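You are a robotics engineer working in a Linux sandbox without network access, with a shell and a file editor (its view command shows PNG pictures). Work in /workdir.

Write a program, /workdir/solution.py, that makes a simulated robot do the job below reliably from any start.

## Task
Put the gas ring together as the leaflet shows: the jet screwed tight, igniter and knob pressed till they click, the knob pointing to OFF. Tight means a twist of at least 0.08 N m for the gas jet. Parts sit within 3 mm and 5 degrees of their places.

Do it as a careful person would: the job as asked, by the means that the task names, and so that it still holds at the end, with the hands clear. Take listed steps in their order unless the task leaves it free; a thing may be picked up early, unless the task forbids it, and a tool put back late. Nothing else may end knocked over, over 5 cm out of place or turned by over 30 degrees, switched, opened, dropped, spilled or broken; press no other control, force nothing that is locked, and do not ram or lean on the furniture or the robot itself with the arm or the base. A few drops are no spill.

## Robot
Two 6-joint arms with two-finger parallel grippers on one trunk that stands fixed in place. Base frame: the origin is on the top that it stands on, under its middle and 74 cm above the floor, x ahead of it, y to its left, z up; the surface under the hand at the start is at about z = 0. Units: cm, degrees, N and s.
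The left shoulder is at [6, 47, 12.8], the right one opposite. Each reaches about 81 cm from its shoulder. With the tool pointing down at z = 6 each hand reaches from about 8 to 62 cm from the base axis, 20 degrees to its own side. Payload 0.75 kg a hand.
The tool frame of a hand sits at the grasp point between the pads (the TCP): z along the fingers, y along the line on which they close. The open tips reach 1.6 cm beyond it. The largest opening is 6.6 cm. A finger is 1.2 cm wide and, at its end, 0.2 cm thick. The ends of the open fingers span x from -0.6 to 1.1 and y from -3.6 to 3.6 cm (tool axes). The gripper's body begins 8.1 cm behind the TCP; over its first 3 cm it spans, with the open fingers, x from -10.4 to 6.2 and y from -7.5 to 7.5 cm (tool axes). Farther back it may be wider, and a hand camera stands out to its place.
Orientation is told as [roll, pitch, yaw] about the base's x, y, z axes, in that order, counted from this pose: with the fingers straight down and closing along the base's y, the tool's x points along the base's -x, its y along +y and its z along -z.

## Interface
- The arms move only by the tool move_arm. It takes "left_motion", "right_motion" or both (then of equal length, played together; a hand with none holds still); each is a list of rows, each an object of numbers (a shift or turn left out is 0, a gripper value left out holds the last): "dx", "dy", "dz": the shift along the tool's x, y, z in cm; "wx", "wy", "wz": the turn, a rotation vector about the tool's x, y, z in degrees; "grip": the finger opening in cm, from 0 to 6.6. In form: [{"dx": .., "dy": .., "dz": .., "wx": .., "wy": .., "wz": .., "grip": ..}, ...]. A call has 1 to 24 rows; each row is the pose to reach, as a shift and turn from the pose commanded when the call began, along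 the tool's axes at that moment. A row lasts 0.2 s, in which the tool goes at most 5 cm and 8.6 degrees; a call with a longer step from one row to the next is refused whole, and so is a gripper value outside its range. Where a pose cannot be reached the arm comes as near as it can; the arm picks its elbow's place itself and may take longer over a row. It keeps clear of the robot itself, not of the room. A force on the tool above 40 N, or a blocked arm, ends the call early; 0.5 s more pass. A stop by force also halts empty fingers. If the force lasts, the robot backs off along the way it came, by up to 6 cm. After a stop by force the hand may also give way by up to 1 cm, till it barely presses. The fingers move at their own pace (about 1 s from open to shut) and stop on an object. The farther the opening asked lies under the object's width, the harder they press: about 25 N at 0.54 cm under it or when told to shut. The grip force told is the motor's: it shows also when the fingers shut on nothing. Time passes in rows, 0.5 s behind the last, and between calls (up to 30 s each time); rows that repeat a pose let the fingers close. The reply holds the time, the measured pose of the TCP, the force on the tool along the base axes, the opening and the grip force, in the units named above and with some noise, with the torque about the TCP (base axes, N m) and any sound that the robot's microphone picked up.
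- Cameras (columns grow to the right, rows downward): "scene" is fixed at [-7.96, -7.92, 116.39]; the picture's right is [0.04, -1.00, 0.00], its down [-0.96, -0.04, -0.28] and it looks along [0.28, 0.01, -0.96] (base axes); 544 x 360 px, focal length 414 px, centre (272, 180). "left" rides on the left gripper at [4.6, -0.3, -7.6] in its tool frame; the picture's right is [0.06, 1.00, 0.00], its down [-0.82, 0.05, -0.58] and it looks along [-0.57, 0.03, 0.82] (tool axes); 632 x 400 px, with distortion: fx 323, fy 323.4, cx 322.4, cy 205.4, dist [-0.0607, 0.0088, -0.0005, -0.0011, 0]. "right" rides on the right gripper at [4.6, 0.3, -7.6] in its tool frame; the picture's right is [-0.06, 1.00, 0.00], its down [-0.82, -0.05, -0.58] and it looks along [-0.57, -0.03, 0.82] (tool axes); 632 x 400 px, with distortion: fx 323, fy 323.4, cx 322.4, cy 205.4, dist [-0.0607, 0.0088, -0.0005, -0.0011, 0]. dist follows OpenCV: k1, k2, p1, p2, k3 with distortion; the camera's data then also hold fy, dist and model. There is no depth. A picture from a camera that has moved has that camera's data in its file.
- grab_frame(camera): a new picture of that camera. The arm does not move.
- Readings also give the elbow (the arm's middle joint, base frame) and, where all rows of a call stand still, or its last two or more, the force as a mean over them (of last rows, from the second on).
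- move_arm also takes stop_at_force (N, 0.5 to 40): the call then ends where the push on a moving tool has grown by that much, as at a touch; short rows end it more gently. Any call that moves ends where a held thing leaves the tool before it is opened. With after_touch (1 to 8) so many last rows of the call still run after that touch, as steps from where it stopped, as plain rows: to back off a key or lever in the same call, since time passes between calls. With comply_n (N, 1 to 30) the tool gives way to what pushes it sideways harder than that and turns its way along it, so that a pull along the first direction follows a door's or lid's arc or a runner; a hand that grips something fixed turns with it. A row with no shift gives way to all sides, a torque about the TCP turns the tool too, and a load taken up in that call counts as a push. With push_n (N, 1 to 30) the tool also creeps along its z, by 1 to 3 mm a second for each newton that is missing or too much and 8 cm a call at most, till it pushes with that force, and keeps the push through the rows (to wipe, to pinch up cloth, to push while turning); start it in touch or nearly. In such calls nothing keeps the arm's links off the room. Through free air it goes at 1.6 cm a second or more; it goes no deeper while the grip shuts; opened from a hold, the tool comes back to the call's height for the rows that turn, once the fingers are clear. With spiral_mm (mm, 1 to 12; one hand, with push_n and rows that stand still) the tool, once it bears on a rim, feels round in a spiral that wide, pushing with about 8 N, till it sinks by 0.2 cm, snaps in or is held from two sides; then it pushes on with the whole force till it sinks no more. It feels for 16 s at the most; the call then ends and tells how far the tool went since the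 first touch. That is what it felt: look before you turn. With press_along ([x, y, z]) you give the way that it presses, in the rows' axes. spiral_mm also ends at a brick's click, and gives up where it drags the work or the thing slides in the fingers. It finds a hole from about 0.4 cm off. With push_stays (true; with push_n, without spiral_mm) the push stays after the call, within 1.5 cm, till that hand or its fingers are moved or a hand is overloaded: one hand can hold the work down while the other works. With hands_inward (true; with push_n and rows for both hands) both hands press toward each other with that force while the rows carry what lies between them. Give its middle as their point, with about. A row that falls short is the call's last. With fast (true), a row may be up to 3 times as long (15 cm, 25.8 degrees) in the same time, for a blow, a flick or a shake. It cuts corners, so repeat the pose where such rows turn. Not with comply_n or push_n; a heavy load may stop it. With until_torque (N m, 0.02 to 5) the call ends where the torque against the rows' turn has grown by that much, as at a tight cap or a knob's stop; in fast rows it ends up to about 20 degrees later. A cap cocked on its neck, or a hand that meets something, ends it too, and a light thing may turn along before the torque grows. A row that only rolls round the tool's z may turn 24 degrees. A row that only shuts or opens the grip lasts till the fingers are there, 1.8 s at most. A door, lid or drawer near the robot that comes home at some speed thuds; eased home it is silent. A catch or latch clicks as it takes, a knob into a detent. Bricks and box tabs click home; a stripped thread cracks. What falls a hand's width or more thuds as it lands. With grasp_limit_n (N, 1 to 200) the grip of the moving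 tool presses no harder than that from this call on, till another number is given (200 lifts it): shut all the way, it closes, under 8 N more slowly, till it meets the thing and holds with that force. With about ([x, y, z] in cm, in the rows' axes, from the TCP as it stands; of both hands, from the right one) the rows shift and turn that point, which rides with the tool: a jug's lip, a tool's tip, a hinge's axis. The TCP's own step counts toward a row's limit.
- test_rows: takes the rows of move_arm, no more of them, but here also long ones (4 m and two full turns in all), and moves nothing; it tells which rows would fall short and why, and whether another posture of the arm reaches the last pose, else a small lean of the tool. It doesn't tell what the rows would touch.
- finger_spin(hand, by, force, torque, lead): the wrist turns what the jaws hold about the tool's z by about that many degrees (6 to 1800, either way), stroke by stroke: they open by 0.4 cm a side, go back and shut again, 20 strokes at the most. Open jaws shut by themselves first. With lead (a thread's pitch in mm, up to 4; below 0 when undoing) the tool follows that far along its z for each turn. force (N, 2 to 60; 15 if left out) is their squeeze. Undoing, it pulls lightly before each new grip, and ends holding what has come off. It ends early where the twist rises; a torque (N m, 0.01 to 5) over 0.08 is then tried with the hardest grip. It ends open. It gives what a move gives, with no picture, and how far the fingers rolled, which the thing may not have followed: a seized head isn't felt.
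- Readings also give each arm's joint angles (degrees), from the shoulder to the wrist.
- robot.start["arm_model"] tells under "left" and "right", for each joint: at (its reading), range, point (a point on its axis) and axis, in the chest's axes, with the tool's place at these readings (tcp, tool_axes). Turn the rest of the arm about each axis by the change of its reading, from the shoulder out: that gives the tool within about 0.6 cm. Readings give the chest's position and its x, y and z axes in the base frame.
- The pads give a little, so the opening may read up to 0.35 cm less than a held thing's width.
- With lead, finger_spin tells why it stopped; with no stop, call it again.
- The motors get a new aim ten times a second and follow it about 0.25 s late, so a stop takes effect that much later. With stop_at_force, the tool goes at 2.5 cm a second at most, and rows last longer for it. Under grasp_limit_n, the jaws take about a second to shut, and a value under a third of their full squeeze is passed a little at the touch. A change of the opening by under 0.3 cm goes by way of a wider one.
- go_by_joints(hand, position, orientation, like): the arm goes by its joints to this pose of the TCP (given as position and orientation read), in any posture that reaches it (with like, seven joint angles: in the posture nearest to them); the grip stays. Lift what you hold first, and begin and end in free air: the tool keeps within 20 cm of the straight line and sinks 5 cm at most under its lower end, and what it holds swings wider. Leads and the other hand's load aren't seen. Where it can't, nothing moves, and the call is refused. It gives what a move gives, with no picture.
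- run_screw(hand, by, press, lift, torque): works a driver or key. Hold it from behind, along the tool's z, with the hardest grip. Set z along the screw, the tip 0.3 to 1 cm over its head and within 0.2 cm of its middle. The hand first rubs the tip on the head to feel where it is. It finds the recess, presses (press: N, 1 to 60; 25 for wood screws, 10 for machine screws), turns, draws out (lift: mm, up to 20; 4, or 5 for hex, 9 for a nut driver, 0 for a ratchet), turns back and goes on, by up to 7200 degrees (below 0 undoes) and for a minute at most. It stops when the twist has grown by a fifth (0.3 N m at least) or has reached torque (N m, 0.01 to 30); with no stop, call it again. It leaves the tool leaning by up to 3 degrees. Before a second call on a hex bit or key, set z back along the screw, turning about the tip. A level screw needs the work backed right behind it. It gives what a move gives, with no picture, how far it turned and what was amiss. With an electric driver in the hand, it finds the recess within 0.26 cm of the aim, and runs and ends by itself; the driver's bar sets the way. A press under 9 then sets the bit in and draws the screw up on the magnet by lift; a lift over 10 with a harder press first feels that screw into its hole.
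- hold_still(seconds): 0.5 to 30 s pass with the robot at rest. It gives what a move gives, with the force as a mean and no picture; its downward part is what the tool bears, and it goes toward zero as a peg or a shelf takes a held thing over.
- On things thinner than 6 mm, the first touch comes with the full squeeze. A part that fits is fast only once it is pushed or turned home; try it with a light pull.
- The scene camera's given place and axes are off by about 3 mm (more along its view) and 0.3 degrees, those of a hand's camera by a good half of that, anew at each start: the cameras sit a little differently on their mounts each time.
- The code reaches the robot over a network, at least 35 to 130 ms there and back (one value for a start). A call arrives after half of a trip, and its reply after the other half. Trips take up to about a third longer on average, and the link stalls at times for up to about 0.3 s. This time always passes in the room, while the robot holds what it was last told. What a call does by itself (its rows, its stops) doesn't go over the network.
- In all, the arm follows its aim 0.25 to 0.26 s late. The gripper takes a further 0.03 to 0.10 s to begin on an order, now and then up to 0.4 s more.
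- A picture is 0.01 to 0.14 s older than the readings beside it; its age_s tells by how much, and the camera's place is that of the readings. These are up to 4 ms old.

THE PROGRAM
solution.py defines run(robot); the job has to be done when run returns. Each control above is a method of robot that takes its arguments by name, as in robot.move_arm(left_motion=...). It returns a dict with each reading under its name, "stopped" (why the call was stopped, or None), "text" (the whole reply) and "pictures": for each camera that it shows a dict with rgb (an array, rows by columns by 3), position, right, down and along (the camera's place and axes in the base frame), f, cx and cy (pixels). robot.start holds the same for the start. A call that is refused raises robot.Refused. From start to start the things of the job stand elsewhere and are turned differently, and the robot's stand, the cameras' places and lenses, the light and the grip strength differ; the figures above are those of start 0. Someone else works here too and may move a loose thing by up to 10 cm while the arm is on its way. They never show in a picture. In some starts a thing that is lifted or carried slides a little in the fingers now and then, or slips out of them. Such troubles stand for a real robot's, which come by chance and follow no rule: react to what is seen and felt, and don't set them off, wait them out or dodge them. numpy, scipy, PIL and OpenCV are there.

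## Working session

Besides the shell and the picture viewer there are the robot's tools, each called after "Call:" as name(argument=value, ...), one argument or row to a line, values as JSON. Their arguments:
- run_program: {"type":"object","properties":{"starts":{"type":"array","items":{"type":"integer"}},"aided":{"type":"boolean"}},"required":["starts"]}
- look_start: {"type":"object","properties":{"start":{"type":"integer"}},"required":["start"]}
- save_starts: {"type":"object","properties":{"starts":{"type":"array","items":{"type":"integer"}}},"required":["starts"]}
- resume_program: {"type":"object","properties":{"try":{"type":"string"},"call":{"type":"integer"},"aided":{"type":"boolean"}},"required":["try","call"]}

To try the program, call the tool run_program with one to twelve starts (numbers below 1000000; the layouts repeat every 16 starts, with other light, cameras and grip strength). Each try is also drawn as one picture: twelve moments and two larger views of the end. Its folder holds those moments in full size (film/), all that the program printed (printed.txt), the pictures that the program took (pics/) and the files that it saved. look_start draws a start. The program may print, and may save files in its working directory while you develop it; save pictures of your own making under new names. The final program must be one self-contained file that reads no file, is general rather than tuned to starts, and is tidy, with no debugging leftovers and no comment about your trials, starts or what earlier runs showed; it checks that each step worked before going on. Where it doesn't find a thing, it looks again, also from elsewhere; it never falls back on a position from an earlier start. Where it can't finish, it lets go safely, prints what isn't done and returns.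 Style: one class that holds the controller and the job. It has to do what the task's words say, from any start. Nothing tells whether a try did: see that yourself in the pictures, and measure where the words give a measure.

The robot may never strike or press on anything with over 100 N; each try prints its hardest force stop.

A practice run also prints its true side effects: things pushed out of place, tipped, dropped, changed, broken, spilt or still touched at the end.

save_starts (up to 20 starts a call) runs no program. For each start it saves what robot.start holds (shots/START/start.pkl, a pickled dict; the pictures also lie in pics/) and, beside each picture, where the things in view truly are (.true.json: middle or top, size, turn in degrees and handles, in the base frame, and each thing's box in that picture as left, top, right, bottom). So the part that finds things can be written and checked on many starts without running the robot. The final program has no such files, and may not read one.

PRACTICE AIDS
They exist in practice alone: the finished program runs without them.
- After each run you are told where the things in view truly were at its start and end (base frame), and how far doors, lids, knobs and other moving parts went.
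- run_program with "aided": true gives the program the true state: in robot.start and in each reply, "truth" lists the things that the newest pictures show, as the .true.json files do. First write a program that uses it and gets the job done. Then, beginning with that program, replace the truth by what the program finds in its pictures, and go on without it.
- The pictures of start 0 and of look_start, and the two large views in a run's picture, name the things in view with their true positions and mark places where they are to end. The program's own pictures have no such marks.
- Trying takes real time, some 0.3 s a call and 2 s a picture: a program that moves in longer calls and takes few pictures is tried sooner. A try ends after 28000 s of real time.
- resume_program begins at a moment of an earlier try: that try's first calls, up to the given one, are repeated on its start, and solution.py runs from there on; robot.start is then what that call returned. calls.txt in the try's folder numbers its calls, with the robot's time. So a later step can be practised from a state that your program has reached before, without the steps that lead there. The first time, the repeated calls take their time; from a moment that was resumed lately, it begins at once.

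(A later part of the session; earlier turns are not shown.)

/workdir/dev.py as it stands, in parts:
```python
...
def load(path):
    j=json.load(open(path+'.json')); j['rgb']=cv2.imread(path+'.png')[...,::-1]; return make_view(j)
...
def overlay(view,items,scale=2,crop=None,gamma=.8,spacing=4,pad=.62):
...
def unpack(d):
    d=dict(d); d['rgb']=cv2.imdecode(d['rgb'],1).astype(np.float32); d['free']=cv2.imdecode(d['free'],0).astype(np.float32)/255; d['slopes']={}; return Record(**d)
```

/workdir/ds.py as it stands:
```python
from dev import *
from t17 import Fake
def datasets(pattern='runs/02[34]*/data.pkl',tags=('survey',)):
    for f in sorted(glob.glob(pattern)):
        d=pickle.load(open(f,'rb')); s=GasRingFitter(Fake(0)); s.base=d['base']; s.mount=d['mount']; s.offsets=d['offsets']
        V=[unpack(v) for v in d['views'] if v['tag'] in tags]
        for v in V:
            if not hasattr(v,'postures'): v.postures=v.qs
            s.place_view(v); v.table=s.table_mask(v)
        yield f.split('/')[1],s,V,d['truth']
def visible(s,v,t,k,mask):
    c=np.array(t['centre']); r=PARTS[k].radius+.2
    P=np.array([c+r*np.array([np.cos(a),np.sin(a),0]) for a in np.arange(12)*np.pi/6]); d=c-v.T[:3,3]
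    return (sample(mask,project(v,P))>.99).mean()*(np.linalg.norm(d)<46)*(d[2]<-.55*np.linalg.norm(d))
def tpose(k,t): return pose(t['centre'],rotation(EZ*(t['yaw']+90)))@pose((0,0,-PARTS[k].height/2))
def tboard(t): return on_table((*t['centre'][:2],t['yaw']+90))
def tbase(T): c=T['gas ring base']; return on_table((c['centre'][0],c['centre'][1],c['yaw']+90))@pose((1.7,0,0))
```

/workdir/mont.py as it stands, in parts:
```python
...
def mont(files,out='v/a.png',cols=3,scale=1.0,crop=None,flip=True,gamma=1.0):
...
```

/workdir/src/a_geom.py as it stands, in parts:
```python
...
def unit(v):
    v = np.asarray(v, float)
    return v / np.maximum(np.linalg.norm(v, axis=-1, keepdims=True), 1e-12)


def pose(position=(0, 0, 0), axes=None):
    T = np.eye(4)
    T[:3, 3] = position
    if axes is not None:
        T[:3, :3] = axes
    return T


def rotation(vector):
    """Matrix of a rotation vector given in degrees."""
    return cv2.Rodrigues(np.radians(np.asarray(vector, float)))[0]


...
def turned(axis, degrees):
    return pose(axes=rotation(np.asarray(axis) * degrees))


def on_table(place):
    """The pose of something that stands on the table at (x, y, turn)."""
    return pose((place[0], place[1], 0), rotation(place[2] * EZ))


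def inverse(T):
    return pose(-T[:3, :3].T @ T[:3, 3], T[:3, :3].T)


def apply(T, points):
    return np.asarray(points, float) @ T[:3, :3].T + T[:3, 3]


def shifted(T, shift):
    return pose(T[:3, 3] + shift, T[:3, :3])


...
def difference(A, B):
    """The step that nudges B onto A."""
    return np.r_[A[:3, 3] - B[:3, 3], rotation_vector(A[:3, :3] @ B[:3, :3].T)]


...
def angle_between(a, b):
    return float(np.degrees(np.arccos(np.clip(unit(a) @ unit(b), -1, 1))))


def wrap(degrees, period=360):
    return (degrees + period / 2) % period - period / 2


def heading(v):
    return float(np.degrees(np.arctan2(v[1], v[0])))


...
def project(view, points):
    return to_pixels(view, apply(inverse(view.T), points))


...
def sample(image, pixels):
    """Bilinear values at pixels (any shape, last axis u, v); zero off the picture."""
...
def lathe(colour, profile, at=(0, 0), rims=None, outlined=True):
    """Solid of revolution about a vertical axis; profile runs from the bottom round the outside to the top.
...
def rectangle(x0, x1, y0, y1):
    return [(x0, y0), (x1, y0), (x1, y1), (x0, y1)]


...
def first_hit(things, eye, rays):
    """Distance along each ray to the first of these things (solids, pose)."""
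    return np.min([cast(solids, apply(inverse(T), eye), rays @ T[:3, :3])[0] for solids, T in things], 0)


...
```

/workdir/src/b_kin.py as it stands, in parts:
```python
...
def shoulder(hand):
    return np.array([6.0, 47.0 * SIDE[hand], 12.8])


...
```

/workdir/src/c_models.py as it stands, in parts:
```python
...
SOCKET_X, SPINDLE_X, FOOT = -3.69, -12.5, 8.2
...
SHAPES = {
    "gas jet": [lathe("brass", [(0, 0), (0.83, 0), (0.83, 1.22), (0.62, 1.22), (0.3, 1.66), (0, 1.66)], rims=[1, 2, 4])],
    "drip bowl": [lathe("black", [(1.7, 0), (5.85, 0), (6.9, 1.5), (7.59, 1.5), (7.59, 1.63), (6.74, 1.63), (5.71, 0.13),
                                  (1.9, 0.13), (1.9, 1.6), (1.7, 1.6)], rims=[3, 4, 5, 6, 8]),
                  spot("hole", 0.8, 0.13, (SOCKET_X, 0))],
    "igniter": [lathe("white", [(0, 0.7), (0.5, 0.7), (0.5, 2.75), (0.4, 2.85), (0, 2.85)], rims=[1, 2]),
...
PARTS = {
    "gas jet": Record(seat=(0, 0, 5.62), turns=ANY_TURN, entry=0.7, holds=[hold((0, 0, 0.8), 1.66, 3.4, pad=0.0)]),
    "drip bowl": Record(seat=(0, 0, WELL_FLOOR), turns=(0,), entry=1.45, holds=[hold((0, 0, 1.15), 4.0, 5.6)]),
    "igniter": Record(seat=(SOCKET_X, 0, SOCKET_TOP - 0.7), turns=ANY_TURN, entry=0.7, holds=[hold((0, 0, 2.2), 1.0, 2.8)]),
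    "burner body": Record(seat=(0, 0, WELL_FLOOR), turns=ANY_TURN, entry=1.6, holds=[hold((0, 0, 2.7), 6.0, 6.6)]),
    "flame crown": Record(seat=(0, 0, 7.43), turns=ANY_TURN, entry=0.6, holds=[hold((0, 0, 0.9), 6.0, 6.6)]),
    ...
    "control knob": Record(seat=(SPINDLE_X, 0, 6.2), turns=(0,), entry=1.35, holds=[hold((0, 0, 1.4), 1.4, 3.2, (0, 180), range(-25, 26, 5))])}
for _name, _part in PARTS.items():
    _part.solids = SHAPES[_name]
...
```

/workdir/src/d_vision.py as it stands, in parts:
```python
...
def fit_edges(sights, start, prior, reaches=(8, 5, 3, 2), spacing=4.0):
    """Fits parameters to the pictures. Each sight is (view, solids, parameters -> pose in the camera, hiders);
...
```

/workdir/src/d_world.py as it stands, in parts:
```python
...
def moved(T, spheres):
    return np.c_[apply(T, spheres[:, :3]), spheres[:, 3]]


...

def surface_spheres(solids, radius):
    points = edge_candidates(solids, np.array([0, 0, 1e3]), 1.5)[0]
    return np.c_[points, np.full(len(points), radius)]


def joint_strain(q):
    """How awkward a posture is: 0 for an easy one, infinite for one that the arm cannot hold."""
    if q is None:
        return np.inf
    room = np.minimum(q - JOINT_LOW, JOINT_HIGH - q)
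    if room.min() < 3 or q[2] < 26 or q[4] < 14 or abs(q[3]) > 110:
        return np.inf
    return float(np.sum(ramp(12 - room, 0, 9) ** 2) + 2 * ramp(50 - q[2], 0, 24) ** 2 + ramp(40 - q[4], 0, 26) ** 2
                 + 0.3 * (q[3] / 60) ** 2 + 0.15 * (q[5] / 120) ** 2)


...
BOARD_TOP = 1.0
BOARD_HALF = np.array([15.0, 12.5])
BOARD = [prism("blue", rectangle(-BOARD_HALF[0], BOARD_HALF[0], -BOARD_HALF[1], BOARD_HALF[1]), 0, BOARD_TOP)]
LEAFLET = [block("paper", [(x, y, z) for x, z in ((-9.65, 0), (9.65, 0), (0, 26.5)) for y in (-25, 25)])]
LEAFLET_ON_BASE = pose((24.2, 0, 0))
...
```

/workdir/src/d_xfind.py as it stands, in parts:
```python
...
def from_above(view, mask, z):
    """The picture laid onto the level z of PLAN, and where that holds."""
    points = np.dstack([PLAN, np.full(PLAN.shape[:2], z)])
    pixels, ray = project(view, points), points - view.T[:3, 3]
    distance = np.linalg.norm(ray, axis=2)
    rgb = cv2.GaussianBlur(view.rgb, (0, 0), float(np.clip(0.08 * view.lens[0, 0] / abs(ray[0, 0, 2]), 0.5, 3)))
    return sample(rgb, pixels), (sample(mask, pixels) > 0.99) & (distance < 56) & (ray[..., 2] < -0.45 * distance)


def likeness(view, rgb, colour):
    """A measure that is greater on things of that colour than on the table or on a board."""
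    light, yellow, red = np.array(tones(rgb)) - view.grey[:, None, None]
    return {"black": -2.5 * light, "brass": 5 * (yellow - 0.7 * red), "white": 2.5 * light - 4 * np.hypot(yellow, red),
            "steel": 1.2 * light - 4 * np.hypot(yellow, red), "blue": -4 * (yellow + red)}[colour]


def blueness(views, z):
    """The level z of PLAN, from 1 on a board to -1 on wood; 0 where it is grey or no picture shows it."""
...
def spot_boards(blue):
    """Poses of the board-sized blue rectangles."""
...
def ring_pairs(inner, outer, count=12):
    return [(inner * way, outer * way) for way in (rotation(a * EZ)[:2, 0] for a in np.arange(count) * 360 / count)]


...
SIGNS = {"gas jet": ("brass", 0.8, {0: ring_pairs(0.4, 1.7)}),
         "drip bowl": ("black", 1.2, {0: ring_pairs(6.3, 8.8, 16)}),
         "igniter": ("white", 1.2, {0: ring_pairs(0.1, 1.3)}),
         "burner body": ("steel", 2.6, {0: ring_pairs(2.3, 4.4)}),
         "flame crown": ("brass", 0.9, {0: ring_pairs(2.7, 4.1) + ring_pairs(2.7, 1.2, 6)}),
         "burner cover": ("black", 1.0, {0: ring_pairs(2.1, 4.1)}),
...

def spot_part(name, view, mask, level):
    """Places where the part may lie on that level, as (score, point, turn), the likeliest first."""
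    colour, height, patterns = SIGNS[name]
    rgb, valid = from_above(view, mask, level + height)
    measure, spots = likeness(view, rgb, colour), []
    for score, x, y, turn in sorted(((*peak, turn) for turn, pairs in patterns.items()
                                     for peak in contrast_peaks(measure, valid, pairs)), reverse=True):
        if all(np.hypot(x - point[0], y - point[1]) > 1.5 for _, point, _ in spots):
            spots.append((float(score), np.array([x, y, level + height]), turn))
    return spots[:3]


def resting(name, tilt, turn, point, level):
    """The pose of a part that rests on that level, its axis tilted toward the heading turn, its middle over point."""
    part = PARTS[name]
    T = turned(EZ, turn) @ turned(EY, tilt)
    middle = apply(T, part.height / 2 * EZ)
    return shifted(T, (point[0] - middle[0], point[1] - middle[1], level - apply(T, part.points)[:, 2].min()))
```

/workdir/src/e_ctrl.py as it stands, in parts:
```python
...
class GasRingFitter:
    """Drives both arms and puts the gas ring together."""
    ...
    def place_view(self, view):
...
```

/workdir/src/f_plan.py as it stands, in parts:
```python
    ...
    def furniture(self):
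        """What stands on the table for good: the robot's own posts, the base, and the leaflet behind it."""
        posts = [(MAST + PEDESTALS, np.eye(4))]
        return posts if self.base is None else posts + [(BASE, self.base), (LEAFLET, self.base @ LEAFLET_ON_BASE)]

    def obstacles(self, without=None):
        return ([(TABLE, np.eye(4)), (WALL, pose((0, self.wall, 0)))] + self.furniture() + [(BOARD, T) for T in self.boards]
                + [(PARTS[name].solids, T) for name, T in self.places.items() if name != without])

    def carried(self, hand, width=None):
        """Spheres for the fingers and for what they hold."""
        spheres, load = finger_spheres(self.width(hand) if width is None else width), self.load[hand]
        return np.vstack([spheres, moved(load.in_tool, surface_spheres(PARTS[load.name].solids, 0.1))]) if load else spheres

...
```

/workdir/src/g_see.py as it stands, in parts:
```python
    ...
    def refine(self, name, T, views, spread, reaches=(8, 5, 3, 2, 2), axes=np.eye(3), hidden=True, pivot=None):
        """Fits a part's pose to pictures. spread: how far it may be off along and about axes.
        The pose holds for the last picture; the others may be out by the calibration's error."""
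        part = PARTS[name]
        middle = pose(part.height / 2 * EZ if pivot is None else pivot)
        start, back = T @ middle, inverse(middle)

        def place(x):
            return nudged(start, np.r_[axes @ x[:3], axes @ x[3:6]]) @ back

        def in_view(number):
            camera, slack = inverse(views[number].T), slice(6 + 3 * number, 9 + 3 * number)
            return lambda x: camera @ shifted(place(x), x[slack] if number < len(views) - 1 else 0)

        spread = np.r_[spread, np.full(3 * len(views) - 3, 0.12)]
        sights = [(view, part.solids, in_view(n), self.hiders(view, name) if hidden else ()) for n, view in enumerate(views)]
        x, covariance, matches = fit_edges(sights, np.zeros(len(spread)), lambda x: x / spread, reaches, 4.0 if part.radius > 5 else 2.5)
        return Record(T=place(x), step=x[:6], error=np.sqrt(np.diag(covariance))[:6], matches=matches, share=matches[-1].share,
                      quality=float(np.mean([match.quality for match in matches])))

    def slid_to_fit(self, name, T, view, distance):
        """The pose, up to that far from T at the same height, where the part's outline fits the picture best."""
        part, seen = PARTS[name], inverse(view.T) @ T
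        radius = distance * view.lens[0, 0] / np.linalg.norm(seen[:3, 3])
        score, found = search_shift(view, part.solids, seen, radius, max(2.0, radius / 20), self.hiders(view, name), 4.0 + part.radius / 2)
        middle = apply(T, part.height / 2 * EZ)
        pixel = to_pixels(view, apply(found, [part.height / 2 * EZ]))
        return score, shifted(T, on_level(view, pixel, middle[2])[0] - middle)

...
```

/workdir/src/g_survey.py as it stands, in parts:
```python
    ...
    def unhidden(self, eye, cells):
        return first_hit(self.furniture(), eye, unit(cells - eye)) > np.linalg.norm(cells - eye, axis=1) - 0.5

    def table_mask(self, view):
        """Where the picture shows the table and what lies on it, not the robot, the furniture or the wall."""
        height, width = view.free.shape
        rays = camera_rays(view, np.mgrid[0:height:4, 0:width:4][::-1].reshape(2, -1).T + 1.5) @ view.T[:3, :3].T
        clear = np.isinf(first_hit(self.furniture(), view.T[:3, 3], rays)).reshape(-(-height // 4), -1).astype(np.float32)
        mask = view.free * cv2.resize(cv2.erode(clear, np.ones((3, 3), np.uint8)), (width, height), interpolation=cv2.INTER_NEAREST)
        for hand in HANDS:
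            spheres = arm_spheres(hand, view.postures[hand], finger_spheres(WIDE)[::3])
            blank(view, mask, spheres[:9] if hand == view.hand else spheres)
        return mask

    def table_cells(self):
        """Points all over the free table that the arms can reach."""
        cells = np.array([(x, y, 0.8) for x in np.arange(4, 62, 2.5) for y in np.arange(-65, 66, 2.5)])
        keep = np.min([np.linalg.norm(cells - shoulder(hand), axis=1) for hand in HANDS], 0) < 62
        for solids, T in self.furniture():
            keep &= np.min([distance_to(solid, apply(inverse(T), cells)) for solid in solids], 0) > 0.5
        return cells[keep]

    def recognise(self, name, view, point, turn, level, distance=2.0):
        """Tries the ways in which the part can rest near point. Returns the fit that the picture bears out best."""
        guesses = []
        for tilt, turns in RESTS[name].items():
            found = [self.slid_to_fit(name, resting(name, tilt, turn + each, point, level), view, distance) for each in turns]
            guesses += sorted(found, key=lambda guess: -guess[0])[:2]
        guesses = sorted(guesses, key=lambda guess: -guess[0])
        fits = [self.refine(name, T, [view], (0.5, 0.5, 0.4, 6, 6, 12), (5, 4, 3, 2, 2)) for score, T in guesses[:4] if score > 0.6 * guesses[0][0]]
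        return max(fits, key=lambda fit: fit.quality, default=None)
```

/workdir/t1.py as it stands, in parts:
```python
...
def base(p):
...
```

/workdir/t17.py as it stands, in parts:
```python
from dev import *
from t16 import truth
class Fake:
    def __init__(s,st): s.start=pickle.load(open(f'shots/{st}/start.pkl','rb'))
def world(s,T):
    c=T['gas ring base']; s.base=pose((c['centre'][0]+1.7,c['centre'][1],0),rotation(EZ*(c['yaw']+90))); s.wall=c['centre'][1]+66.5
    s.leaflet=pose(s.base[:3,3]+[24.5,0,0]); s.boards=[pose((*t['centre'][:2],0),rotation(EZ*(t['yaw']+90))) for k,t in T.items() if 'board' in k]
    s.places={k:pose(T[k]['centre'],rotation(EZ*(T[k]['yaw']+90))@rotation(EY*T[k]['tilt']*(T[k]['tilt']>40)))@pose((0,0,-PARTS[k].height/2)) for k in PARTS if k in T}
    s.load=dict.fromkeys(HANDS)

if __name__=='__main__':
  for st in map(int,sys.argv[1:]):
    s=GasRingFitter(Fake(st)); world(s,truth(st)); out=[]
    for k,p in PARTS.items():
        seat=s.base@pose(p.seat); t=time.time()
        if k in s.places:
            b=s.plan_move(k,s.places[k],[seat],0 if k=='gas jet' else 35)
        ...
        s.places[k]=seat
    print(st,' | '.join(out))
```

View /workdir/v/a.png

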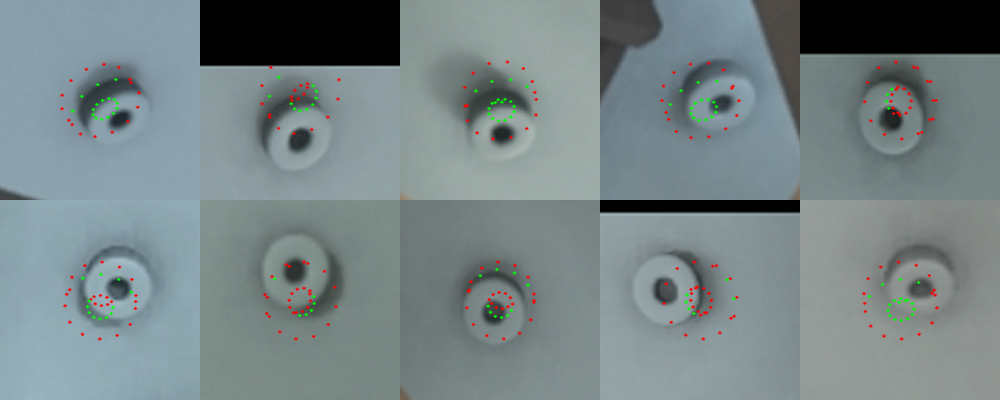

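```bash
cd /workdir; python - <<'E'
p='src/d_world.py'; s=open(p).read()
s=s.replace('''LEAFLET = [block''','''HOLDER = [lathe("blue", [(0.35, BOARD_TOP), (1.05, BOARD_TOP), (1.05, 2.0), (0.35, 2.0)], (-9.3, 0))]
LEAFLET = [block''')
a=s.index('def surface_spheres'); b=s.index('def joint_strain')
s=s[:a]+s[b:]
open(p,'w').write(s)

p='src/c_models.py'; s=open(p).read()
a=s.index('for _name, _part in PARTS.items():')
s=s[:a]+'''

def skin(solids, spacing):
    """Points all over the solids of revolution, and along the edges of the blocks."""
    def along(a, b):
        return np.linspace(a, b, int(np.linalg.norm(b - a) / spacing) + 2)

    points = []
    for solid in solids:
        if solid.faces is not None:
            points += [along(a, b) for a, b in solid.lines]
            continue
        for r, z in np.vstack([along(a, b)[1:] for a, b in zip(solid.profile, np.roll(solid.profile, -1, 0))]):
            a = np.linspace(0, 2 * np.pi, int(2 * np.pi * r / spacing) + 1, endpoint=False)
            points.append(solid.at + np.c_[r * np.cos(a), r * np.sin(a), np.full(len(a), z)])
    return np.vstack(points)


for _name, _part in PARTS.items():
    _part.solids = SHAPES[_name]
    _part.height = max(solid.high[2] for solid in _part.solids)
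    _part.radius = max(solid.high[0] for solid in _part.solids)
    _part.middle = _part.height / 2 * EZ
    _part.round = len(_part.turns) > 4
    _part.skin = skin(_part.solids, 0.08 + 0.04 * _part.radius)
    _part.spheres = np.insert(skin(_part.solids, 0.5 + 0.2 * _part.radius), 3, 0.1, axis=1)

# The tilts at which each part can rest.
RESTS = {"gas jet": (0, 90, 143, 180), "drip bowl": (0,), "igniter": (0, 90), "burner body": (0, 57, 180), "flame crown": (0,),
         "burner cover": (0,), "pan support": (0,), "control knob": (0,)}
# What tells how a part is turned: bright points on it, and dark ones beside them.
MARKS = {"drip bowl": ([(SOCKET_X + x, y, 0.13) for x, y in rectangle(-0.35, 0.35, -0.35, 0.35)],
                       [(SOCKET_X + x, y, 0.13) for x, y in rectangle(-0.5, 0.5, -1.2, 1.2)]),
         "control knob": ([(x, 0, 2.3) for x in (0.6, 0.9, 1.2, 1.5)], [(-x, 0, 2.3) for x in (0.6, 0.9, 1.2, 1.5)])}
'''
open(p,'w').write(s)

p='src/d_xfind.py'; s=open(p).read()
a=s.index('def resting(')
s=s[:a]+'''def off_board(board, point):
    """How far a point lies outside the board (below zero: inside), and the direction in which that grows."""
    local = apply(inverse(board), point)[:2]
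    over = np.abs(local) - BOARD_HALF
    way = np.sign(local) * (np.maximum(over, 0) if over.max() > 0 else over == over.max())
    return float(np.linalg.norm(np.maximum(over, 0)) + min(over.max(), 0)), board[:3, :2] @ unit(way)


def resting(name, axes, point, boards):
    """The pose in which a part with these axes comes to rest over point: on the table, on a board or leaning on its edge."""
    part, options = PARTS[name], []
    board = min(boards, key=lambda board: off_board(board, point)[0], default=on_table((999, 0, 0)))
    outside, way = off_board(board, point)
    for lean in range(0, 29 if 0 < outside < 1.5 * part.radius else 1):
        T = pose((*point[:2], 0), rotation(lean * np.cross(EZ, way)) @ axes) @ pose(-part.middle)
        points = apply(T, part.skin)
        ground = BOARD_TOP * np.all(np.abs(apply(inverse(board), points)[:, :2]) < BOARD_HALF, 1)
        options.append((np.max(ground - points[:, 2]), T))
    rise, T = min(options, key=lambda option: option[0])
    return shifted(T, rise * EZ)


def marked_turns(name, T, view):
    """The two turns about the part's axis at which its mark stands out most."""
    turns = np.arange(0, 360, 4.0)
    bright, dark = (np.array([sample(view.rgb, project(view, apply(T @ turned(EZ, turn), points))).mean() for turn in turns])
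                    for points in MARKS[name])
    contrast = cv2.GaussianBlur(np.tile(np.log((bright + 20) / (dark + 20)), 3), (0, 0), 1.0)[len(turns):-len(turns), 0]
    first = turns[np.argmax(contrast)]
    return first, turns[np.argmax(contrast - 9 * (np.abs(wrap(turns - first)) < 40))]


def tilt_of(T):
    return angle_between(T[:3, 2], EZ)
'''
s=s.replace('''def spot_part(name, view, mask, level):
    """Places where the part may lie on that level, as (score, point, turn), the likeliest first."""
    colour, height, patterns = SIGNS[name]
    rgb, valid = from_above(view, mask, level + height)''','''def spot_part(name, view, mask, level=BOARD_TOP / 2):
    """Places where the part may lie on that level, the likeliest first."""
    colour, height, patterns = SIGNS[name]
    rgb, valid = from_above(view, mask, level + height)''').replace('''        if all(np.hypot(x - point[0], y - point[1]) > 1.5 for _, point, _ in spots):
            spots.append((float(score), np.array([x, y, level + height]), turn))''','''        if all(np.hypot(*(spot.point[:2] - (x, y))) > 1.5 for spot in spots):
            spots.append(Record(score=float(score), point=np.array([x, y, level + height]), turn=turn, view=view))''')
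open(p,'w').write(s)

p='src/f_plan.py'; s=open(p).read()
s=s.replace('moved(load.in_tool, surface_spheres(PARTS[load.name].solids, 0.1))','moved(load.in_tool, PARTS[load.name].spheres)')
s=s.replace('''self.furniture() + [(BOARD, T) for T in self.boards]
                + [(PARTS[name].solids, T) for name, T in self.places.items() if name != without])''','''self.furniture()
                + [(BOARD + HOLDER if T[1, 3] > self.base[1, 3] else BOARD, T) for T in self.boards] + self.parts(without))

    def parts(self, without=None):
        return [(PARTS[name].solids, T) for name, T in self.places.items() if name != without]''')
open(p,'w').write(s)

p='src/g_see.py'; s=open(p).read()
s=s.replace("pose(part.height / 2 * EZ if pivot is None else pivot)","pose(part.middle if pivot is None else pivot)").replace("apply(T, part.height / 2 * EZ)","apply(T, part.middle)").replace("[part.height / 2 * EZ]","[part.middle]")
open(p,'w').write(s)

p='src/g_survey.py'; s=open(p).read()
s=s.replace('''    def table_mask(self, view):
        """Where the picture shows the table and what lies on it, not the robot, the furniture or the wall."""''','''    def table_mask(self, view, things):
        """Where the picture shows neither these things nor the robot."""''').replace("np.isinf(first_hit(self.furniture(), view.T[:3, 3], rays))","np.isinf(first_hit(things, view.T[:3, 3], rays))")
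a=s.index('    def recognise(')
s=s[:a]+'''    def rests(self, name, axes, point):
        """The different ways in which a part can rest about that point."""
        poses = []
        for shift in ((0, 0, 0), (0.7, 0, 0), (-0.7, 0, 0), (0, 0.7, 0), (0, -0.7, 0)):
            T = resting(name, axes, point + shift, self.boards)
            if all(np.linalg.norm(difference(T, other)[2:] / (0.3, 6, 6, 6)) > 1 for other in poses):
                poses.append(T)
        return poses

    def recognise(self, name, views, point, turn, distance=2.0):
        """Tries the ways in which the part can rest near point. Returns the fit that the pictures bear out best."""
        view, guesses = views[-1], []
        for tilt in RESTS[name]:
            found = [self.slid_to_fit(name, T, view, distance) for each in (range(0, 360, 30) if tilt % 180 else (turn,))
                     for T in self.rests(name, rotation(each * EZ) @ rotation(tilt * EY), point)]
            guesses += sorted(found, key=lambda guess: -guess[0])[:3]
        guesses.sort(key=lambda guess: -guess[0])
        poses = [T for score, T in guesses[:6] if score > 0.6 * guesses[0][0]]
        if name in MARKS:
            poses = [T @ turned(EZ, each) for T in poses for each in marked_turns(name, T, view)]
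        fits = [self.refine(name, T, views, (0.5, 0.5, 0.25, *[12 if tilt_of(T) > 40 else 4] * 2, 12), (5, 4, 3, 2, 2)) for T in poses]
        return max(fits, key=lambda fit: fit.quality, default=Record(quality=0.0))

    def pick_out(self, name, views):
        """The part's likeliest pose in these pictures, apart from the things already known, or None."""
        things = self.furniture() + self.parts(name)
        spots = [spot for view in views for spot in spot_part(name, view, self.table_mask(view, things))]
        best, belief = None, 0.0
        for spot in sorted(spots, key=lambda spot: -spot.score)[:6]:
            if spot.score > max(belief, 0.4):
                fit = self.recognise(name, [spot.view], spot.point, spot.turn)
                self.trace.append((name, spot, fit))
                if fit.quality * spot.score > belief:
                    best, belief = fit, fit.quality * spot.score
        return best
'''
open(p,'w').write(s)
E
sed -i 's/v.table=s.table_mask(v)/v.table=s.table_mask(v,s.furniture())/' ds.py
cat > t35.py <<'E'
from ds import *
ORDER=('pan support','drip bowl','flame crown','burner body','burner cover','control knob','gas jet','igniter')
for run,s,V,T in datasets():
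    S=V[:10]; s.boards=spot_boards(blueness(S,1.0)); t=time.time(); out=[]
    for k in ORDER:
        s.trace=[]; f=s.pick_out(k,S)
        def ok(f): return k in T and f.quality>0 and np.linalg.norm(apply(f.T,PARTS[k].middle)[:2]-T[k]['centre'][:2])<2
        fl=max([(round(g.quality*sp.score,2),round(sp.score,2)) for _,sp,g in s.trace if not ok(g)],default=None)
        vis=max([visible(s,v,T[k],k,v.table) for v in S]) if k in T else 0
        if f is None: out.append(f'{k[-5:]}:NONE vis{vis:.1f}'); continue
        sc=[sp.score for _,sp,g in s.trace if g is f][0]
        if ok(f): s.places[k]=f.T
        out.append(f"{k[-5:]}:{'' if ok(f) else 'WRONG vis%.1f '%vis}{sc:.2f}*{f.quality:.2f}"+(f" T{tilt_of(f.T):.0f}/{T[k]['tilt']}" if ok(f) and max(tilt_of(f.T),T[k]['tilt'])>4 else '')+(f" z{apply(f.T,PARTS[k].middle)[2]-T[k]['centre'][2]:.1f}" if ok(f) and abs(apply(f.T,PARTS[k].middle)[2]-T[k]['centre'][2])>.35 else '')+(f" y{wrap(heading(f.T[:2,0])-T[k]['yaw']-90):.0f}" if ok(f) and k in MARKS else '')+(f' F{fl[0]}' if fl and ok(f) else ''))
    print(run[-2:],' | '.join(out),round(time.time()-t))
E
python t35.py
```

```text
16 pport:0.86*0.82 |  bowl:0.92*0.53 y-171 | crown:0.93*0.74 |  body:0.77*0.61 | cover:0.92*0.77 T6/5 z0.4 |  knob:0.92*0.80 y1 | s jet:0.95*0.60 T148/89 | niter:0.87*0.78 T92/0 z-1.1 12
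25 pport:0.86*0.87 |  bowl:0.90*0.66 y-0 | crown:0.88*0.50 |  body:0.62*0.68 F0.18 | cover:0.95*0.82 T6/5 z0.4 |  knob:0.96*0.75 y-1 | s jet:0.96*0.80 T175/0 z-0.6 | niter:0.92*0.58 F0.31 13
19 pport:0.45*0.83 |  bowl:0.70*0.57 T5/0 y-11 F0.03 | crown:0.82*0.84 |  body:0.49*0.66 F0.06 | cover:0.69*0.76 F0.28 |  knob:0.98*0.51 y-80 F0.18 | s jet:NONE vis0.0 | niter:0.95*0.53 T91/90 F0.22 13
23 pport:0.84*0.86 |  bowl:0.93*0.71 y-2 | crown:0.93*0.88 |  body:WRONG vis1.0 0.53*0.26 | cover:0.90*0.88 F0.23 |  knob:0.87*0.72 T22/23 y-3 F0.19 | s jet:0.93*0.70 | niter:0.84*0.72 F0.29 14
24 pport:0.69*0.84 |  bowl:0.87*0.79 y-0 | crown:0.87*0.60 T5/0 |  body:0.70*0.61 | cover:0.93*0.76 T19/19 F0.34 |  knob:0.94*0.62 y142 F0.1 | s jet:0.95*0.77 | niter:0.78*0.72 F0.24 14
27 pport:0.89*0.88 |  bowl:0.96*0.76 y0 | crown:0.74*0.35 T15/19 |  body:0.72*0.72 | cover:0.90*0.86 T7/5 |  knob:0.92*0.85 y2 | s jet:0.94*0.79 T178/0 | niter:0.94*0.78 16
30 pport:0.66*0.84 |  bowl:0.80*0.60 y-0 | crown:0.86*0.89 T18/19 |  body:0.74*0.67 | cover:0.93*0.79 F0.22 |  knob:0.96*0.77 y-2 | s jet:0.96*0.74 T177/0 | niter:0.86*0.66 F0.21 14
31 pport:0.61*0.85 |  bowl:0.90*0.78 y-0 | crown:0.90*0.81 |  body:0.80*0.61 | cover:0.88*0.88 F0.18 |  knob:0.94*0.75 y-1 | s jet:0.96*0.82 T179/0 | niter:WRONG vis0.0 0.52*0.50 17
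33 pport:0.84*0.89 |  bowl:0.95*0.77 y-0 | crown:0.87*0.83 |  body:0.74*0.64 | cover:0.91*0.78 |  knob:WRONG vis0.1 0.58*0.45 | s jet:0.92*0.53 T151/0 | niter:0.60*0.48 F0.28 16
36 pport:0.71*0.84 |  bowl:0.64*0.73 y-88 | crown:0.88*0.85 T10/11 |  body:0.77*0.57 | cover:WRONG vis0.0 0.73*0.27 |  knob:0.88*0.83 y0 | s jet:0.94*0.71 T178/0 | niter:WRONG vis0.0 0.92*0.67 14
```

```bash
cd /workdir; cat > t36.py <<'E'
from ds import *
ORDER=('pan support','drip bowl','flame crown','burner body','burner cover','control knob','gas jet','igniter')
ims=[]
for run,s,V,T in datasets():
    want={'23':['burner body'],'36':['igniter','burner cover'],'31':['igniter'],'33':['control knob'],'16':['igniter','gas jet']}.get(run[-2:])
    if not want: continue
    S=V[:10]; s.boards=spot_boards(blueness(S,1.0))
    s.places={k:tpose(k,T[k]) for k in PARTS if k in T and k not in want}
    for k in want:
        s.trace=[]; f=s.pick_out(k,S); sp=[sp for _,sp,g in s.trace if g is f][0]
        print(run,k,f.T[:3,3],T.get(k,{}).get('centre'),sp.score,f.quality); ims.append(overlay(sp.view,[(PARTS[k].solids,f.T)],crop=200,pad=1.3,spacing=6))
        if k=='burner body':
            for v in S:
                if visible(s,v,T[k],k,v.table)>.7:
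                    g=s.recognise(k,[v],np.array(T[k]['centre']),0); print(g.quality,tilt_of(g.T),[(round(x.score,2),x.point) for x in spot_part(k,v,v.table)]); ims.append(overlay(v,[(PARTS[k].solids,g.T)],crop=200,pad=1.0,spacing=9))
mont(ims,'v/a.png',5,1.0,flip=False)
E
python t36.py
```

```text
023_start16 igniter [17.34 -2.13  0.65] [16.8, -2.4, 1.7] 0.8737101554870605 0.7821991125228265
023_start16 gas jet [23.83 39.67  1.53] [23.1, 39.9, 0.8] 0.9528107643127441 0.5974878703031894
024_start23 burner body [69.79 56.97  3.42] [24.1, -42.6, 2.2] 0.5296386480331421 0.26239038683475313
0.3839571757389983 59.89985934829504 [(0.39, array([ 65.75, -34.5 ,   3.1 ])), (0.38, array([ 42.5, -33. ,   3.1]))]
024_start31 igniter [ 64.66 -56.67   0.57] [22.9, 54.4, 0.5] 0.5211596488952637 0.5003253565699317
024_start33 control knob [ 14.   -24.51   0.97] [18.3, 40.8, 1.8] 0.6075818538665771 0.4552564425672517
024_start36 igniter [15.33 13.55  0.67] [15.5, 12.0, 1.7] 0.9197452068328857 0.6655867342107955
024_start36 burner cover [42.6  36.81  0.96] [16.2, -34.9, 0.7] 0.4546300768852234 0.16120088034156152
```

View /workdir/v/a.png

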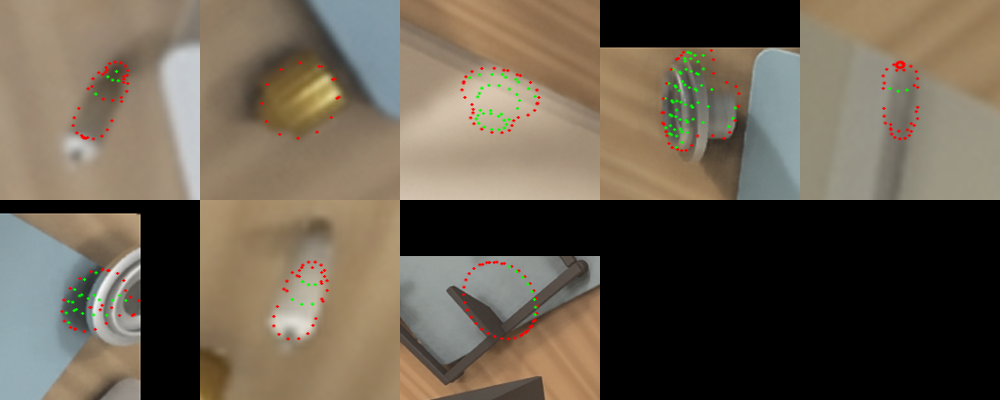

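```bash
cd /workdir; python - <<'E'
p='src/d_xfind.py'; s=open(p).read()
s=s.replace('"steel": 1.2 * light - 4 * np.hypot(yellow, red)','"steel": 0.6 * light - 6 * np.hypot(yellow, red)')
s=s.replace('''"burner body": ("steel", 2.6, {0: ring_pairs(2.3, 4.4)}),''','''"burner body": ("steel", 2.4, {0: ring_pairs(1.8, 4.4)}),''')
s=s.replace('''    return sample(rgb, pixels), (sample(mask, pixels) > 0.99) & (distance < 56) & (ray[..., 2] < -0.45 * distance)''','''    return sample(rgb, pixels), (sample(mask, pixels) > 0.99) & (distance < 56) & (ray[..., 2] < -0.45 * distance)''')
open(p,'w').write(s)
p='src/g_survey.py'; s=open(p).read()
s=s.replace('''        spots = [spot for view in views for spot in spot_part(name, view, self.table_mask(view, things))]''','''        spots = [spot for view in views for spot in spot_part(name, view, self.table_mask(view, things)) if self.in_reach(spot.point)]''')
s=s.replace('''    def table_cells(self):''','''    def in_reach(self, point):
        return 2 < point[0] < 62 and point[1] < self.wall and min(np.linalg.norm(point - shoulder(hand)) for hand in HANDS) < 62

    def table_cells(self):''').replace('''        keep = np.min([np.linalg.norm(cells - shoulder(hand), axis=1) for hand in HANDS], 0) < 62
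''','''        keep = np.array([self.in_reach(cell) for cell in cells])
''')
open(p,'w').write(s)
E
sed -i "s/'flame crown','burner body','burner cover'/'flame crown','burner cover','burner body'/" t35.py; python t35.py | sed 's/pport[^|]*|//; s/bowl[^|]*|//; s/crown[^|]*|//; s/s jet.*//'
cat > t37.py <<'E'
from ds import *
rng=np.random.default_rng(0)
for f in sorted(glob.glob('runs/005*/data.pkl')):
    d=pickle.load(open(f,'rb')); s=GasRingFitter(Fake(0)); s.base=d['base']; s.mount=d['mount']; s.offsets=d['offsets']; T=d['truth']; st=int(f.split('start')[1].split('/')[0])
    L=pickle.load(open('layouts.pkl','rb'))[st]; s.boards=[tboard(L[k]) for k in ('blue board','blue boardL')]
    for k in PARTS:
        V=[s.place_view(unpack(v)) for v in d['views'] if v['tag']==k]
        if len(V)<2: continue
        out=[]; t=time.time()
        for i in range(min(3,len(V)-1)):
            g=s.recognise(k,V[i:i+2],np.array(T[k]['centre'])+np.r_[rng.normal(0,.5,2),0],T[k]['yaw']+90+3*(k=='pan support'))
            e=apply(g.T,PARTS[k].middle)-T[k]['centre']
            out.append(f"q{g.quality:.2f} T{tilt_of(g.T):.0f} {np.round(e,1)}"+(f" y{wrap(heading(g.T[:2,0])-T[k]['yaw']-90):.0f}" if k in MARKS else ''))
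        print(st,k[-5:],'T',T[k]['tilt'],'d',round(np.linalg.norm(V[0].T[:3,3]-T[k]['centre'])),' | '.join(out),round((time.time()-t)/3,1))
E
python t37.py
```

```text
16     cover:0.92*0.77 T6/5 z0.4 |  body:0.87*0.61 |  knob:0.92*0.80 y1 | 
25     cover:0.95*0.82 T6/5 z0.4 |  body:0.68*0.69 F0.2 |  knob:0.96*0.75 y-1 | 
19     cover:0.69*0.76 F0.28 |  body:WRONG vis1.0 0.55*0.35 |  knob:0.98*0.51 y-80 F0.23 | 
23     cover:0.90*0.88 F0.23 |  body:0.70*0.37 T59/57 F0.25 |  knob:0.87*0.72 T22/23 y-3 F0.18 | 
24     cover:0.93*0.76 T19/19 F0.34 |  body:0.68*0.61 F0.14 |  knob:0.94*0.62 y142 F0.1 | 
27     cover:0.90*0.86 T7/5 |  body:0.81*0.68 |  knob:0.92*0.85 y2 | 
30     cover:0.93*0.79 F0.22 |  body:0.84*0.68 F0.39 |  knob:0.96*0.77 y-2 | 
31     cover:0.88*0.88 F0.18 |  body:0.89*0.56 F0.21 |  knob:0.94*0.75 y-1 | 
33     cover:0.91*0.78 |  body:0.75*0.64 F0.16 |  knob:WRONG vis0.1 0.58*0.45 | 
36     cover:WRONG vis0.0 0.73*0.27 |  body:0.91*0.66 |  knob:0.88*0.83 y0 | 
15 s jet T 0 d 14 q0.84 T179 [-0.1  0.1 -0.3] | q0.71 T1 [-0.   0.2 -0. ] | q0.67 T180 [-0.1  0.1 -0.4] 0.7
15  bowl T 0 d 19 q0.69 T0 [ 0.2  0.1 -0. ] y-0 | q0.69 T0 [ 0.2  0.1 -0.1] y-0 | q0.66 T0 [ 0.1  0.2 -0.1] y0 0.3
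15  body T 0 d 15 q0.69 T0 [0.  0.3 0. ] | q0.70 T0 [ 0.1  0.4 -0. ] | q0.66 T0 [-0.   0.3 -0.1] 1.5
15 crown T 0 d 15 q0.82 T1 [0.1 0.3 0. ] | q0.84 T1 [ 0.1  0.3 -0. ] | q0.77 T0 [-0.   0.3 -0.1] 0.2
15 cover T 0 d 15 q0.71 T0 [0.1 0.3 0.1] | q0.78 T0 [0.1 0.3 0. ] 0.1
15 pport T 0 d 24 q0.87 T0 [ 0.1  0.2 -0.1] | q0.86 T0 [ 0.1  0.2 -0.1] | q0.80 T0 [ 0.   0.2 -0.1] 0.2
15  knob T 0 d 14 q0.27 T13 [0.1 0.5 0.3] y7 0.2
2 s jet T 0 d 14 q0.69 T179 [-0.3 -0.  -0.3] 0.3
2  bowl T 0 d 19 q0.70 T0 [-0.7 -0.3 -0.1] y0 | q0.69 T0 [-0.6 -0.3 -0.1] y-0 | q0.65 T0 [-0.7 -0.3 -0.2] y-1 0.2
2 niter T 0 d 14 q0.50 T1 [-0.4 -0.1  0. ] | q0.67 T0 [-0.3 -0.   0.1] | q0.48 T1 [-0.3 -0.2  0. ] 0.6
2  body T 0 d 15 q0.33 T58 [ 0.1 -0.4  0.7] | q0.75 T0 [-0.7 -0.1 -0.1] | q0.77 T1 [-0.7 -0.1 -0.1] 0.8
2 crown T 13 d 15 q0.78 T12 [-0.5 -0.  -0.1] | q0.79 T12 [-0.6 -0.1 -0.1] | q0.75 T13 [-0.5 -0.1 -0.1] 0.2
2 cover T 0 d 15 q0.74 T1 [-0.7 -0.1  0.1] 0.0
2 pport T 0 d 24 q0.87 T0 [-0.6 -0.  -0. ] | q0.71 T0 [-0.3 -0.3  0.1] | q0.85 T1 [-0.4 -0.2  0. ] 0.2
7  bowl T 0 d 19 q0.69 T0 [ 0.1 -0.  -0. ] y-1 | q0.69 T0 [0.1 0.1 0.1] y-1 | q0.47 T1 [-0.2 -0.1 -0.1] y1 0.3
7  body T 57 d 15 q0.33 T57 [ 0.2  0.2 -0.1] 0.6
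7 crown T 0 d 15 q0.80 T1 [ 0.1 -0.1  0.1] | q0.81 T1 [0.2 0.  0.2] | q0.75 T1 [-0.1 -0.1  0. ] 0.1
7 cover T 0 d 15 q0.89 T1 [ 0.2  0.1 -0.1] | q0.84 T1 [0.2 0.2 0.1] | q0.86 T0 [ 0.1 -0.  -0.1] 0.1
7 pport T 0 d 24 q0.85 T0 [ 0.   0.1 -0. ] | q0.78 T0 [ 0.1  0.1 -0. ] | q0.74 T0 [ 0.1  0.1 -0. ] 0.2
7  knob T 23 d 13 q0.66 T23 [-0.   0.1  0. ] y-4 | q0.68 T23 [-0.1  0.1 -0. ] y-4 0.4
```

```bash
cd /workdir; cat > t38.py <<'E'
from ds import *
ims=[]
for st,k,idx in ((7,'burner body',(0,1)),(2,'burner body',(0,1)),(15,'control knob',(0,1)),(15,'gas jet',(0,1)),(2,'igniter',(0,1))):
    d=pickle.load(open(f'runs/005_start{st}/data.pkl','rb')); s=GasRingFitter(Fake(0)); s.base=d['base']; s.mount=d['mount']; s.offsets=d['offsets']; T=d['truth']
    L=pickle.load(open('layouts.pkl','rb'))[st]; s.boards=[tboard(L[k]) for k in ('blue board','blue boardL')]
    V=[s.place_view(unpack(v)) for v in d['views'] if v['tag']==k]; V=[V[i] for i in idx]
    g=s.recognise(k,V,np.array(T[k]['centre']),0); print(k,g.quality,[round(m.quality,2) for m in g.matches],tilt_of(g.T))
    ims+=[overlay(v,[(PARTS[k].solids,g.T)],crop=250,pad=.75,spacing=7) for v in V]
mont(ims,'v/a.png',5,1.0,flip=False)
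E
python t38.py
```

```text
burner body 0.32540271848897084 [np.float64(0.31), np.float64(0.34)] 56.57972614409385
burner body 0.7438847509856719 [np.float64(0.74), np.float64(0.75)] 0.7933897041424414
control knob 0.3661967268963868 [np.float64(0.37), np.float64(0.37)] 1.7412206501406067
gas jet 0.8375090409826362 [np.float64(0.81), np.float64(0.86)] 179.11358848704822
igniter 0.4915588729926033 [np.float64(0.18), np.float64(0.81)] 0.7274042397060128
```

View /workdir/v/a.png

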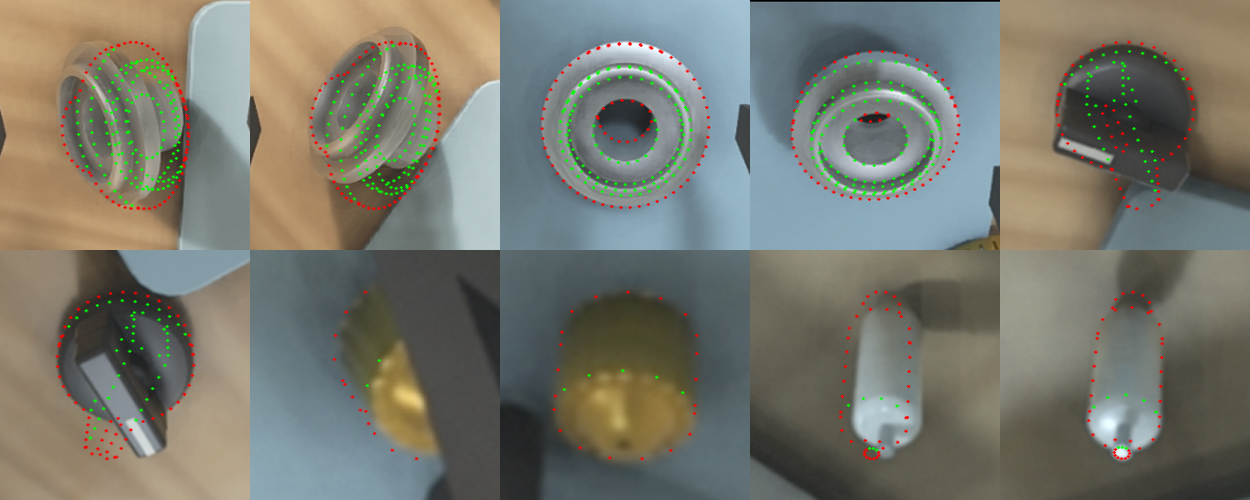

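```bash
cd /workdir; python - <<'E'
p='src/g_survey.py'; s=open(p).read()
a=s.index('    def recognise('); b=s.index('    def pick_out(')
s=s[:a]+'''    def recognise(self, name, views, point, turn, distance=2.0):
        """Tries the ways in which the part can rest near point. Returns the fit that the pictures bear out best."""
        view, fits = views[-1], []
        for tilt in RESTS[name]:
            turns = range(0, 360, 20) if tilt % 180 or name == KNOB else (turn,)
            found = [self.slid_to_fit(name, T, view, distance) for each in turns
                     for T in self.rests(name, rotation(each * EZ) @ rotation(tilt * EY), point)]
            found = sorted(found, key=lambda guess: -guess[0])[:7 if name == BODY else 4]
            spread = (0.5, 0.5, 0.25, *[8 if tilt % 180 else 4] * 2, 12)
            found = [self.refine(name, T, [view], spread, (7, 5, 3, 2)) for score, T in found if score > 0.15]
            for fit in sorted(found, key=lambda fit: -fit.quality)[:2]:
                for each in marked_turns(name, fit.T, view) if name in MARKS else (0,):
                    fits.append(self.refine(name, fit.T @ turned(EZ, each), views, spread, (5, 4, 3, 2, 2)))
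                    fits[-1].quality *= 0.9 if tilt else 1.0
        return max(fits, key=lambda fit: fit.quality, default=Record(quality=0.0))

'''+s[b:]
open(p,'w').write(s)
p='src/g_see.py'; s=open(p).read()
s=s.replace('''        spread = np.r_[spread, np.full(3 * len(views) - 3, 0.12)]
''','''        spread = np.r_[spread, np.full(3 * len(views) - 3, 0.15)]
        guess = np.concatenate([np.zeros(6), *(difference(self.slid_to_fit(name, T, view, 0.45)[1], T)[:3] for view in views[:-1])])
''').replace("fit_edges(sights, np.zeros(len(spread)), lambda","fit_edges(sights, guess, lambda")
open(p,'w').write(s)
p='src/c_models.py'; s=open(p).read()
s=s.replace('''(0.3, 1.66), (0, 1.66)], rims=[1, 2, 4])],''','''(0.3, 1.66), (0, 1.66)], rims=[1, 2, 4]),
                lathe("black", [(0, -0.002), (0.38, -0.002), (0.38, 0), (0, 0)], rims=[1])],''')
s=s.replace('''for _name, _part in PARTS.items():''','''JET, BOWL, IGNITER, BODY, CROWN, COVER, SUPPORT, KNOB = PARTS
for _name, _part in PARTS.items():''')
open(p,'w').write(s)
E
python t37.py; python t38.py >/dev/null
```

```text
15 s jet T 0 d 14 q0.82 T1 [-0.   0.1  0.1] | q0.73 T1 [-0.   0.2 -0. ] | q0.65 T0 [-0.   0.2 -0. ] 1.1
15  bowl T 0 d 19 q0.69 T0 [ 0.2  0.1 -0. ] y-0 | q0.69 T0 [ 0.2  0.1 -0.1] y-0 | q0.66 T0 [ 0.1  0.2 -0.1] y0 0.3
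15  body T 0 d 15 q0.70 T0 [0.1 0.4 0. ] | q0.71 T0 [0.1 0.3 0. ] | q0.65 T0 [-0.   0.3 -0.1] 1.9
15 crown T 0 d 15 q0.83 T1 [0.1 0.3 0. ] | q0.84 T1 [ 0.1  0.3 -0. ] | q0.79 T0 [-0.   0.3 -0.1] 0.3
15 cover T 0 d 15 q0.81 T0 [0.1 0.3 0.1] | q0.78 T0 [0.1 0.3 0. ] 0.1
15 pport T 0 d 24 q0.87 T0 [ 0.1  0.2 -0.1] | q0.86 T0 [ 0.1  0.2 -0.1] | q0.85 T0 [ 0.   0.2 -0.1] 0.3
15  knob T 0 d 14 q0.61 T1 [-0.   0.2  0.1] y1 0.6
2 s jet T 0 d 14 q0.66 T1 [-0.3 -0.   0.1] 0.4
2  bowl T 0 d 19 q0.69 T0 [-0.7 -0.3 -0.1] y0 | q0.69 T0 [-0.6 -0.3 -0.1] y-0 | q0.64 T0 [-0.7 -0.3 -0.2] y-1 0.2
2 niter T 0 d 14 q0.82 T1 [-0.3 -0.1  0.1] | q0.68 T0 [-0.3 -0.   0.1] | q0.69 T1 [-0.3  0.   0.2] 0.8
2  body T 0 d 15 q0.71 T1 [-0.6  0.  -0.2] | q0.75 T0 [-0.7 -0.1 -0.1] | q0.77 T1 [-0.7 -0.1 -0.1] 1.1
2 crown T 13 d 15 q0.84 T12 [-0.5 -0.1 -0.1] | q0.76 T12 [-0.6 -0.1 -0.2] | q0.75 T13 [-0.5 -0.1 -0.1] 0.3
2 cover T 0 d 15 q0.75 T1 [-0.7 -0.1  0. ] 0.1
2 pport T 0 d 24 q0.87 T0 [-0.6 -0.  -0. ] | q0.81 T0 [-0.3 -0.4  0.2] | q0.85 T1 [-0.4 -0.2  0.1] 0.2
7  bowl T 0 d 19 q0.69 T0 [ 0.1 -0.  -0. ] y-1 | q0.69 T0 [0.2 0.1 0.1] y-1 | q0.64 T0 [-0.1 -0.1 -0.1] y-1 0.2
7  body T 57 d 15 q0.51 T57 [-0.1  0.  -0.3] 0.6
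7 crown T 0 d 15 q0.79 T1 [ 0.1 -0.1  0.2] | q0.80 T1 [0.2 0.  0.2] | q0.76 T1 [-0.1 -0.1  0. ] 0.1
7 cover T 0 d 15 q0.89 T1 [ 0.2  0.1 -0.1] | q0.85 T1 [0.2 0.2 0.1] | q0.86 T0 [ 0.1 -0.  -0.1] 0.1
7 pport T 0 d 24 q0.85 T0 [ 0.   0.1 -0. ] | q0.78 T0 [ 0.1  0.1 -0. ] | q0.78 T0 [ 0.1  0.1 -0. ] 0.3
7  knob T 23 d 13 q0.67 T23 [-0.   0.1  0. ] y-4 | q0.68 T23 [-0.1  0.1 -0. ] y-4 1.1
```

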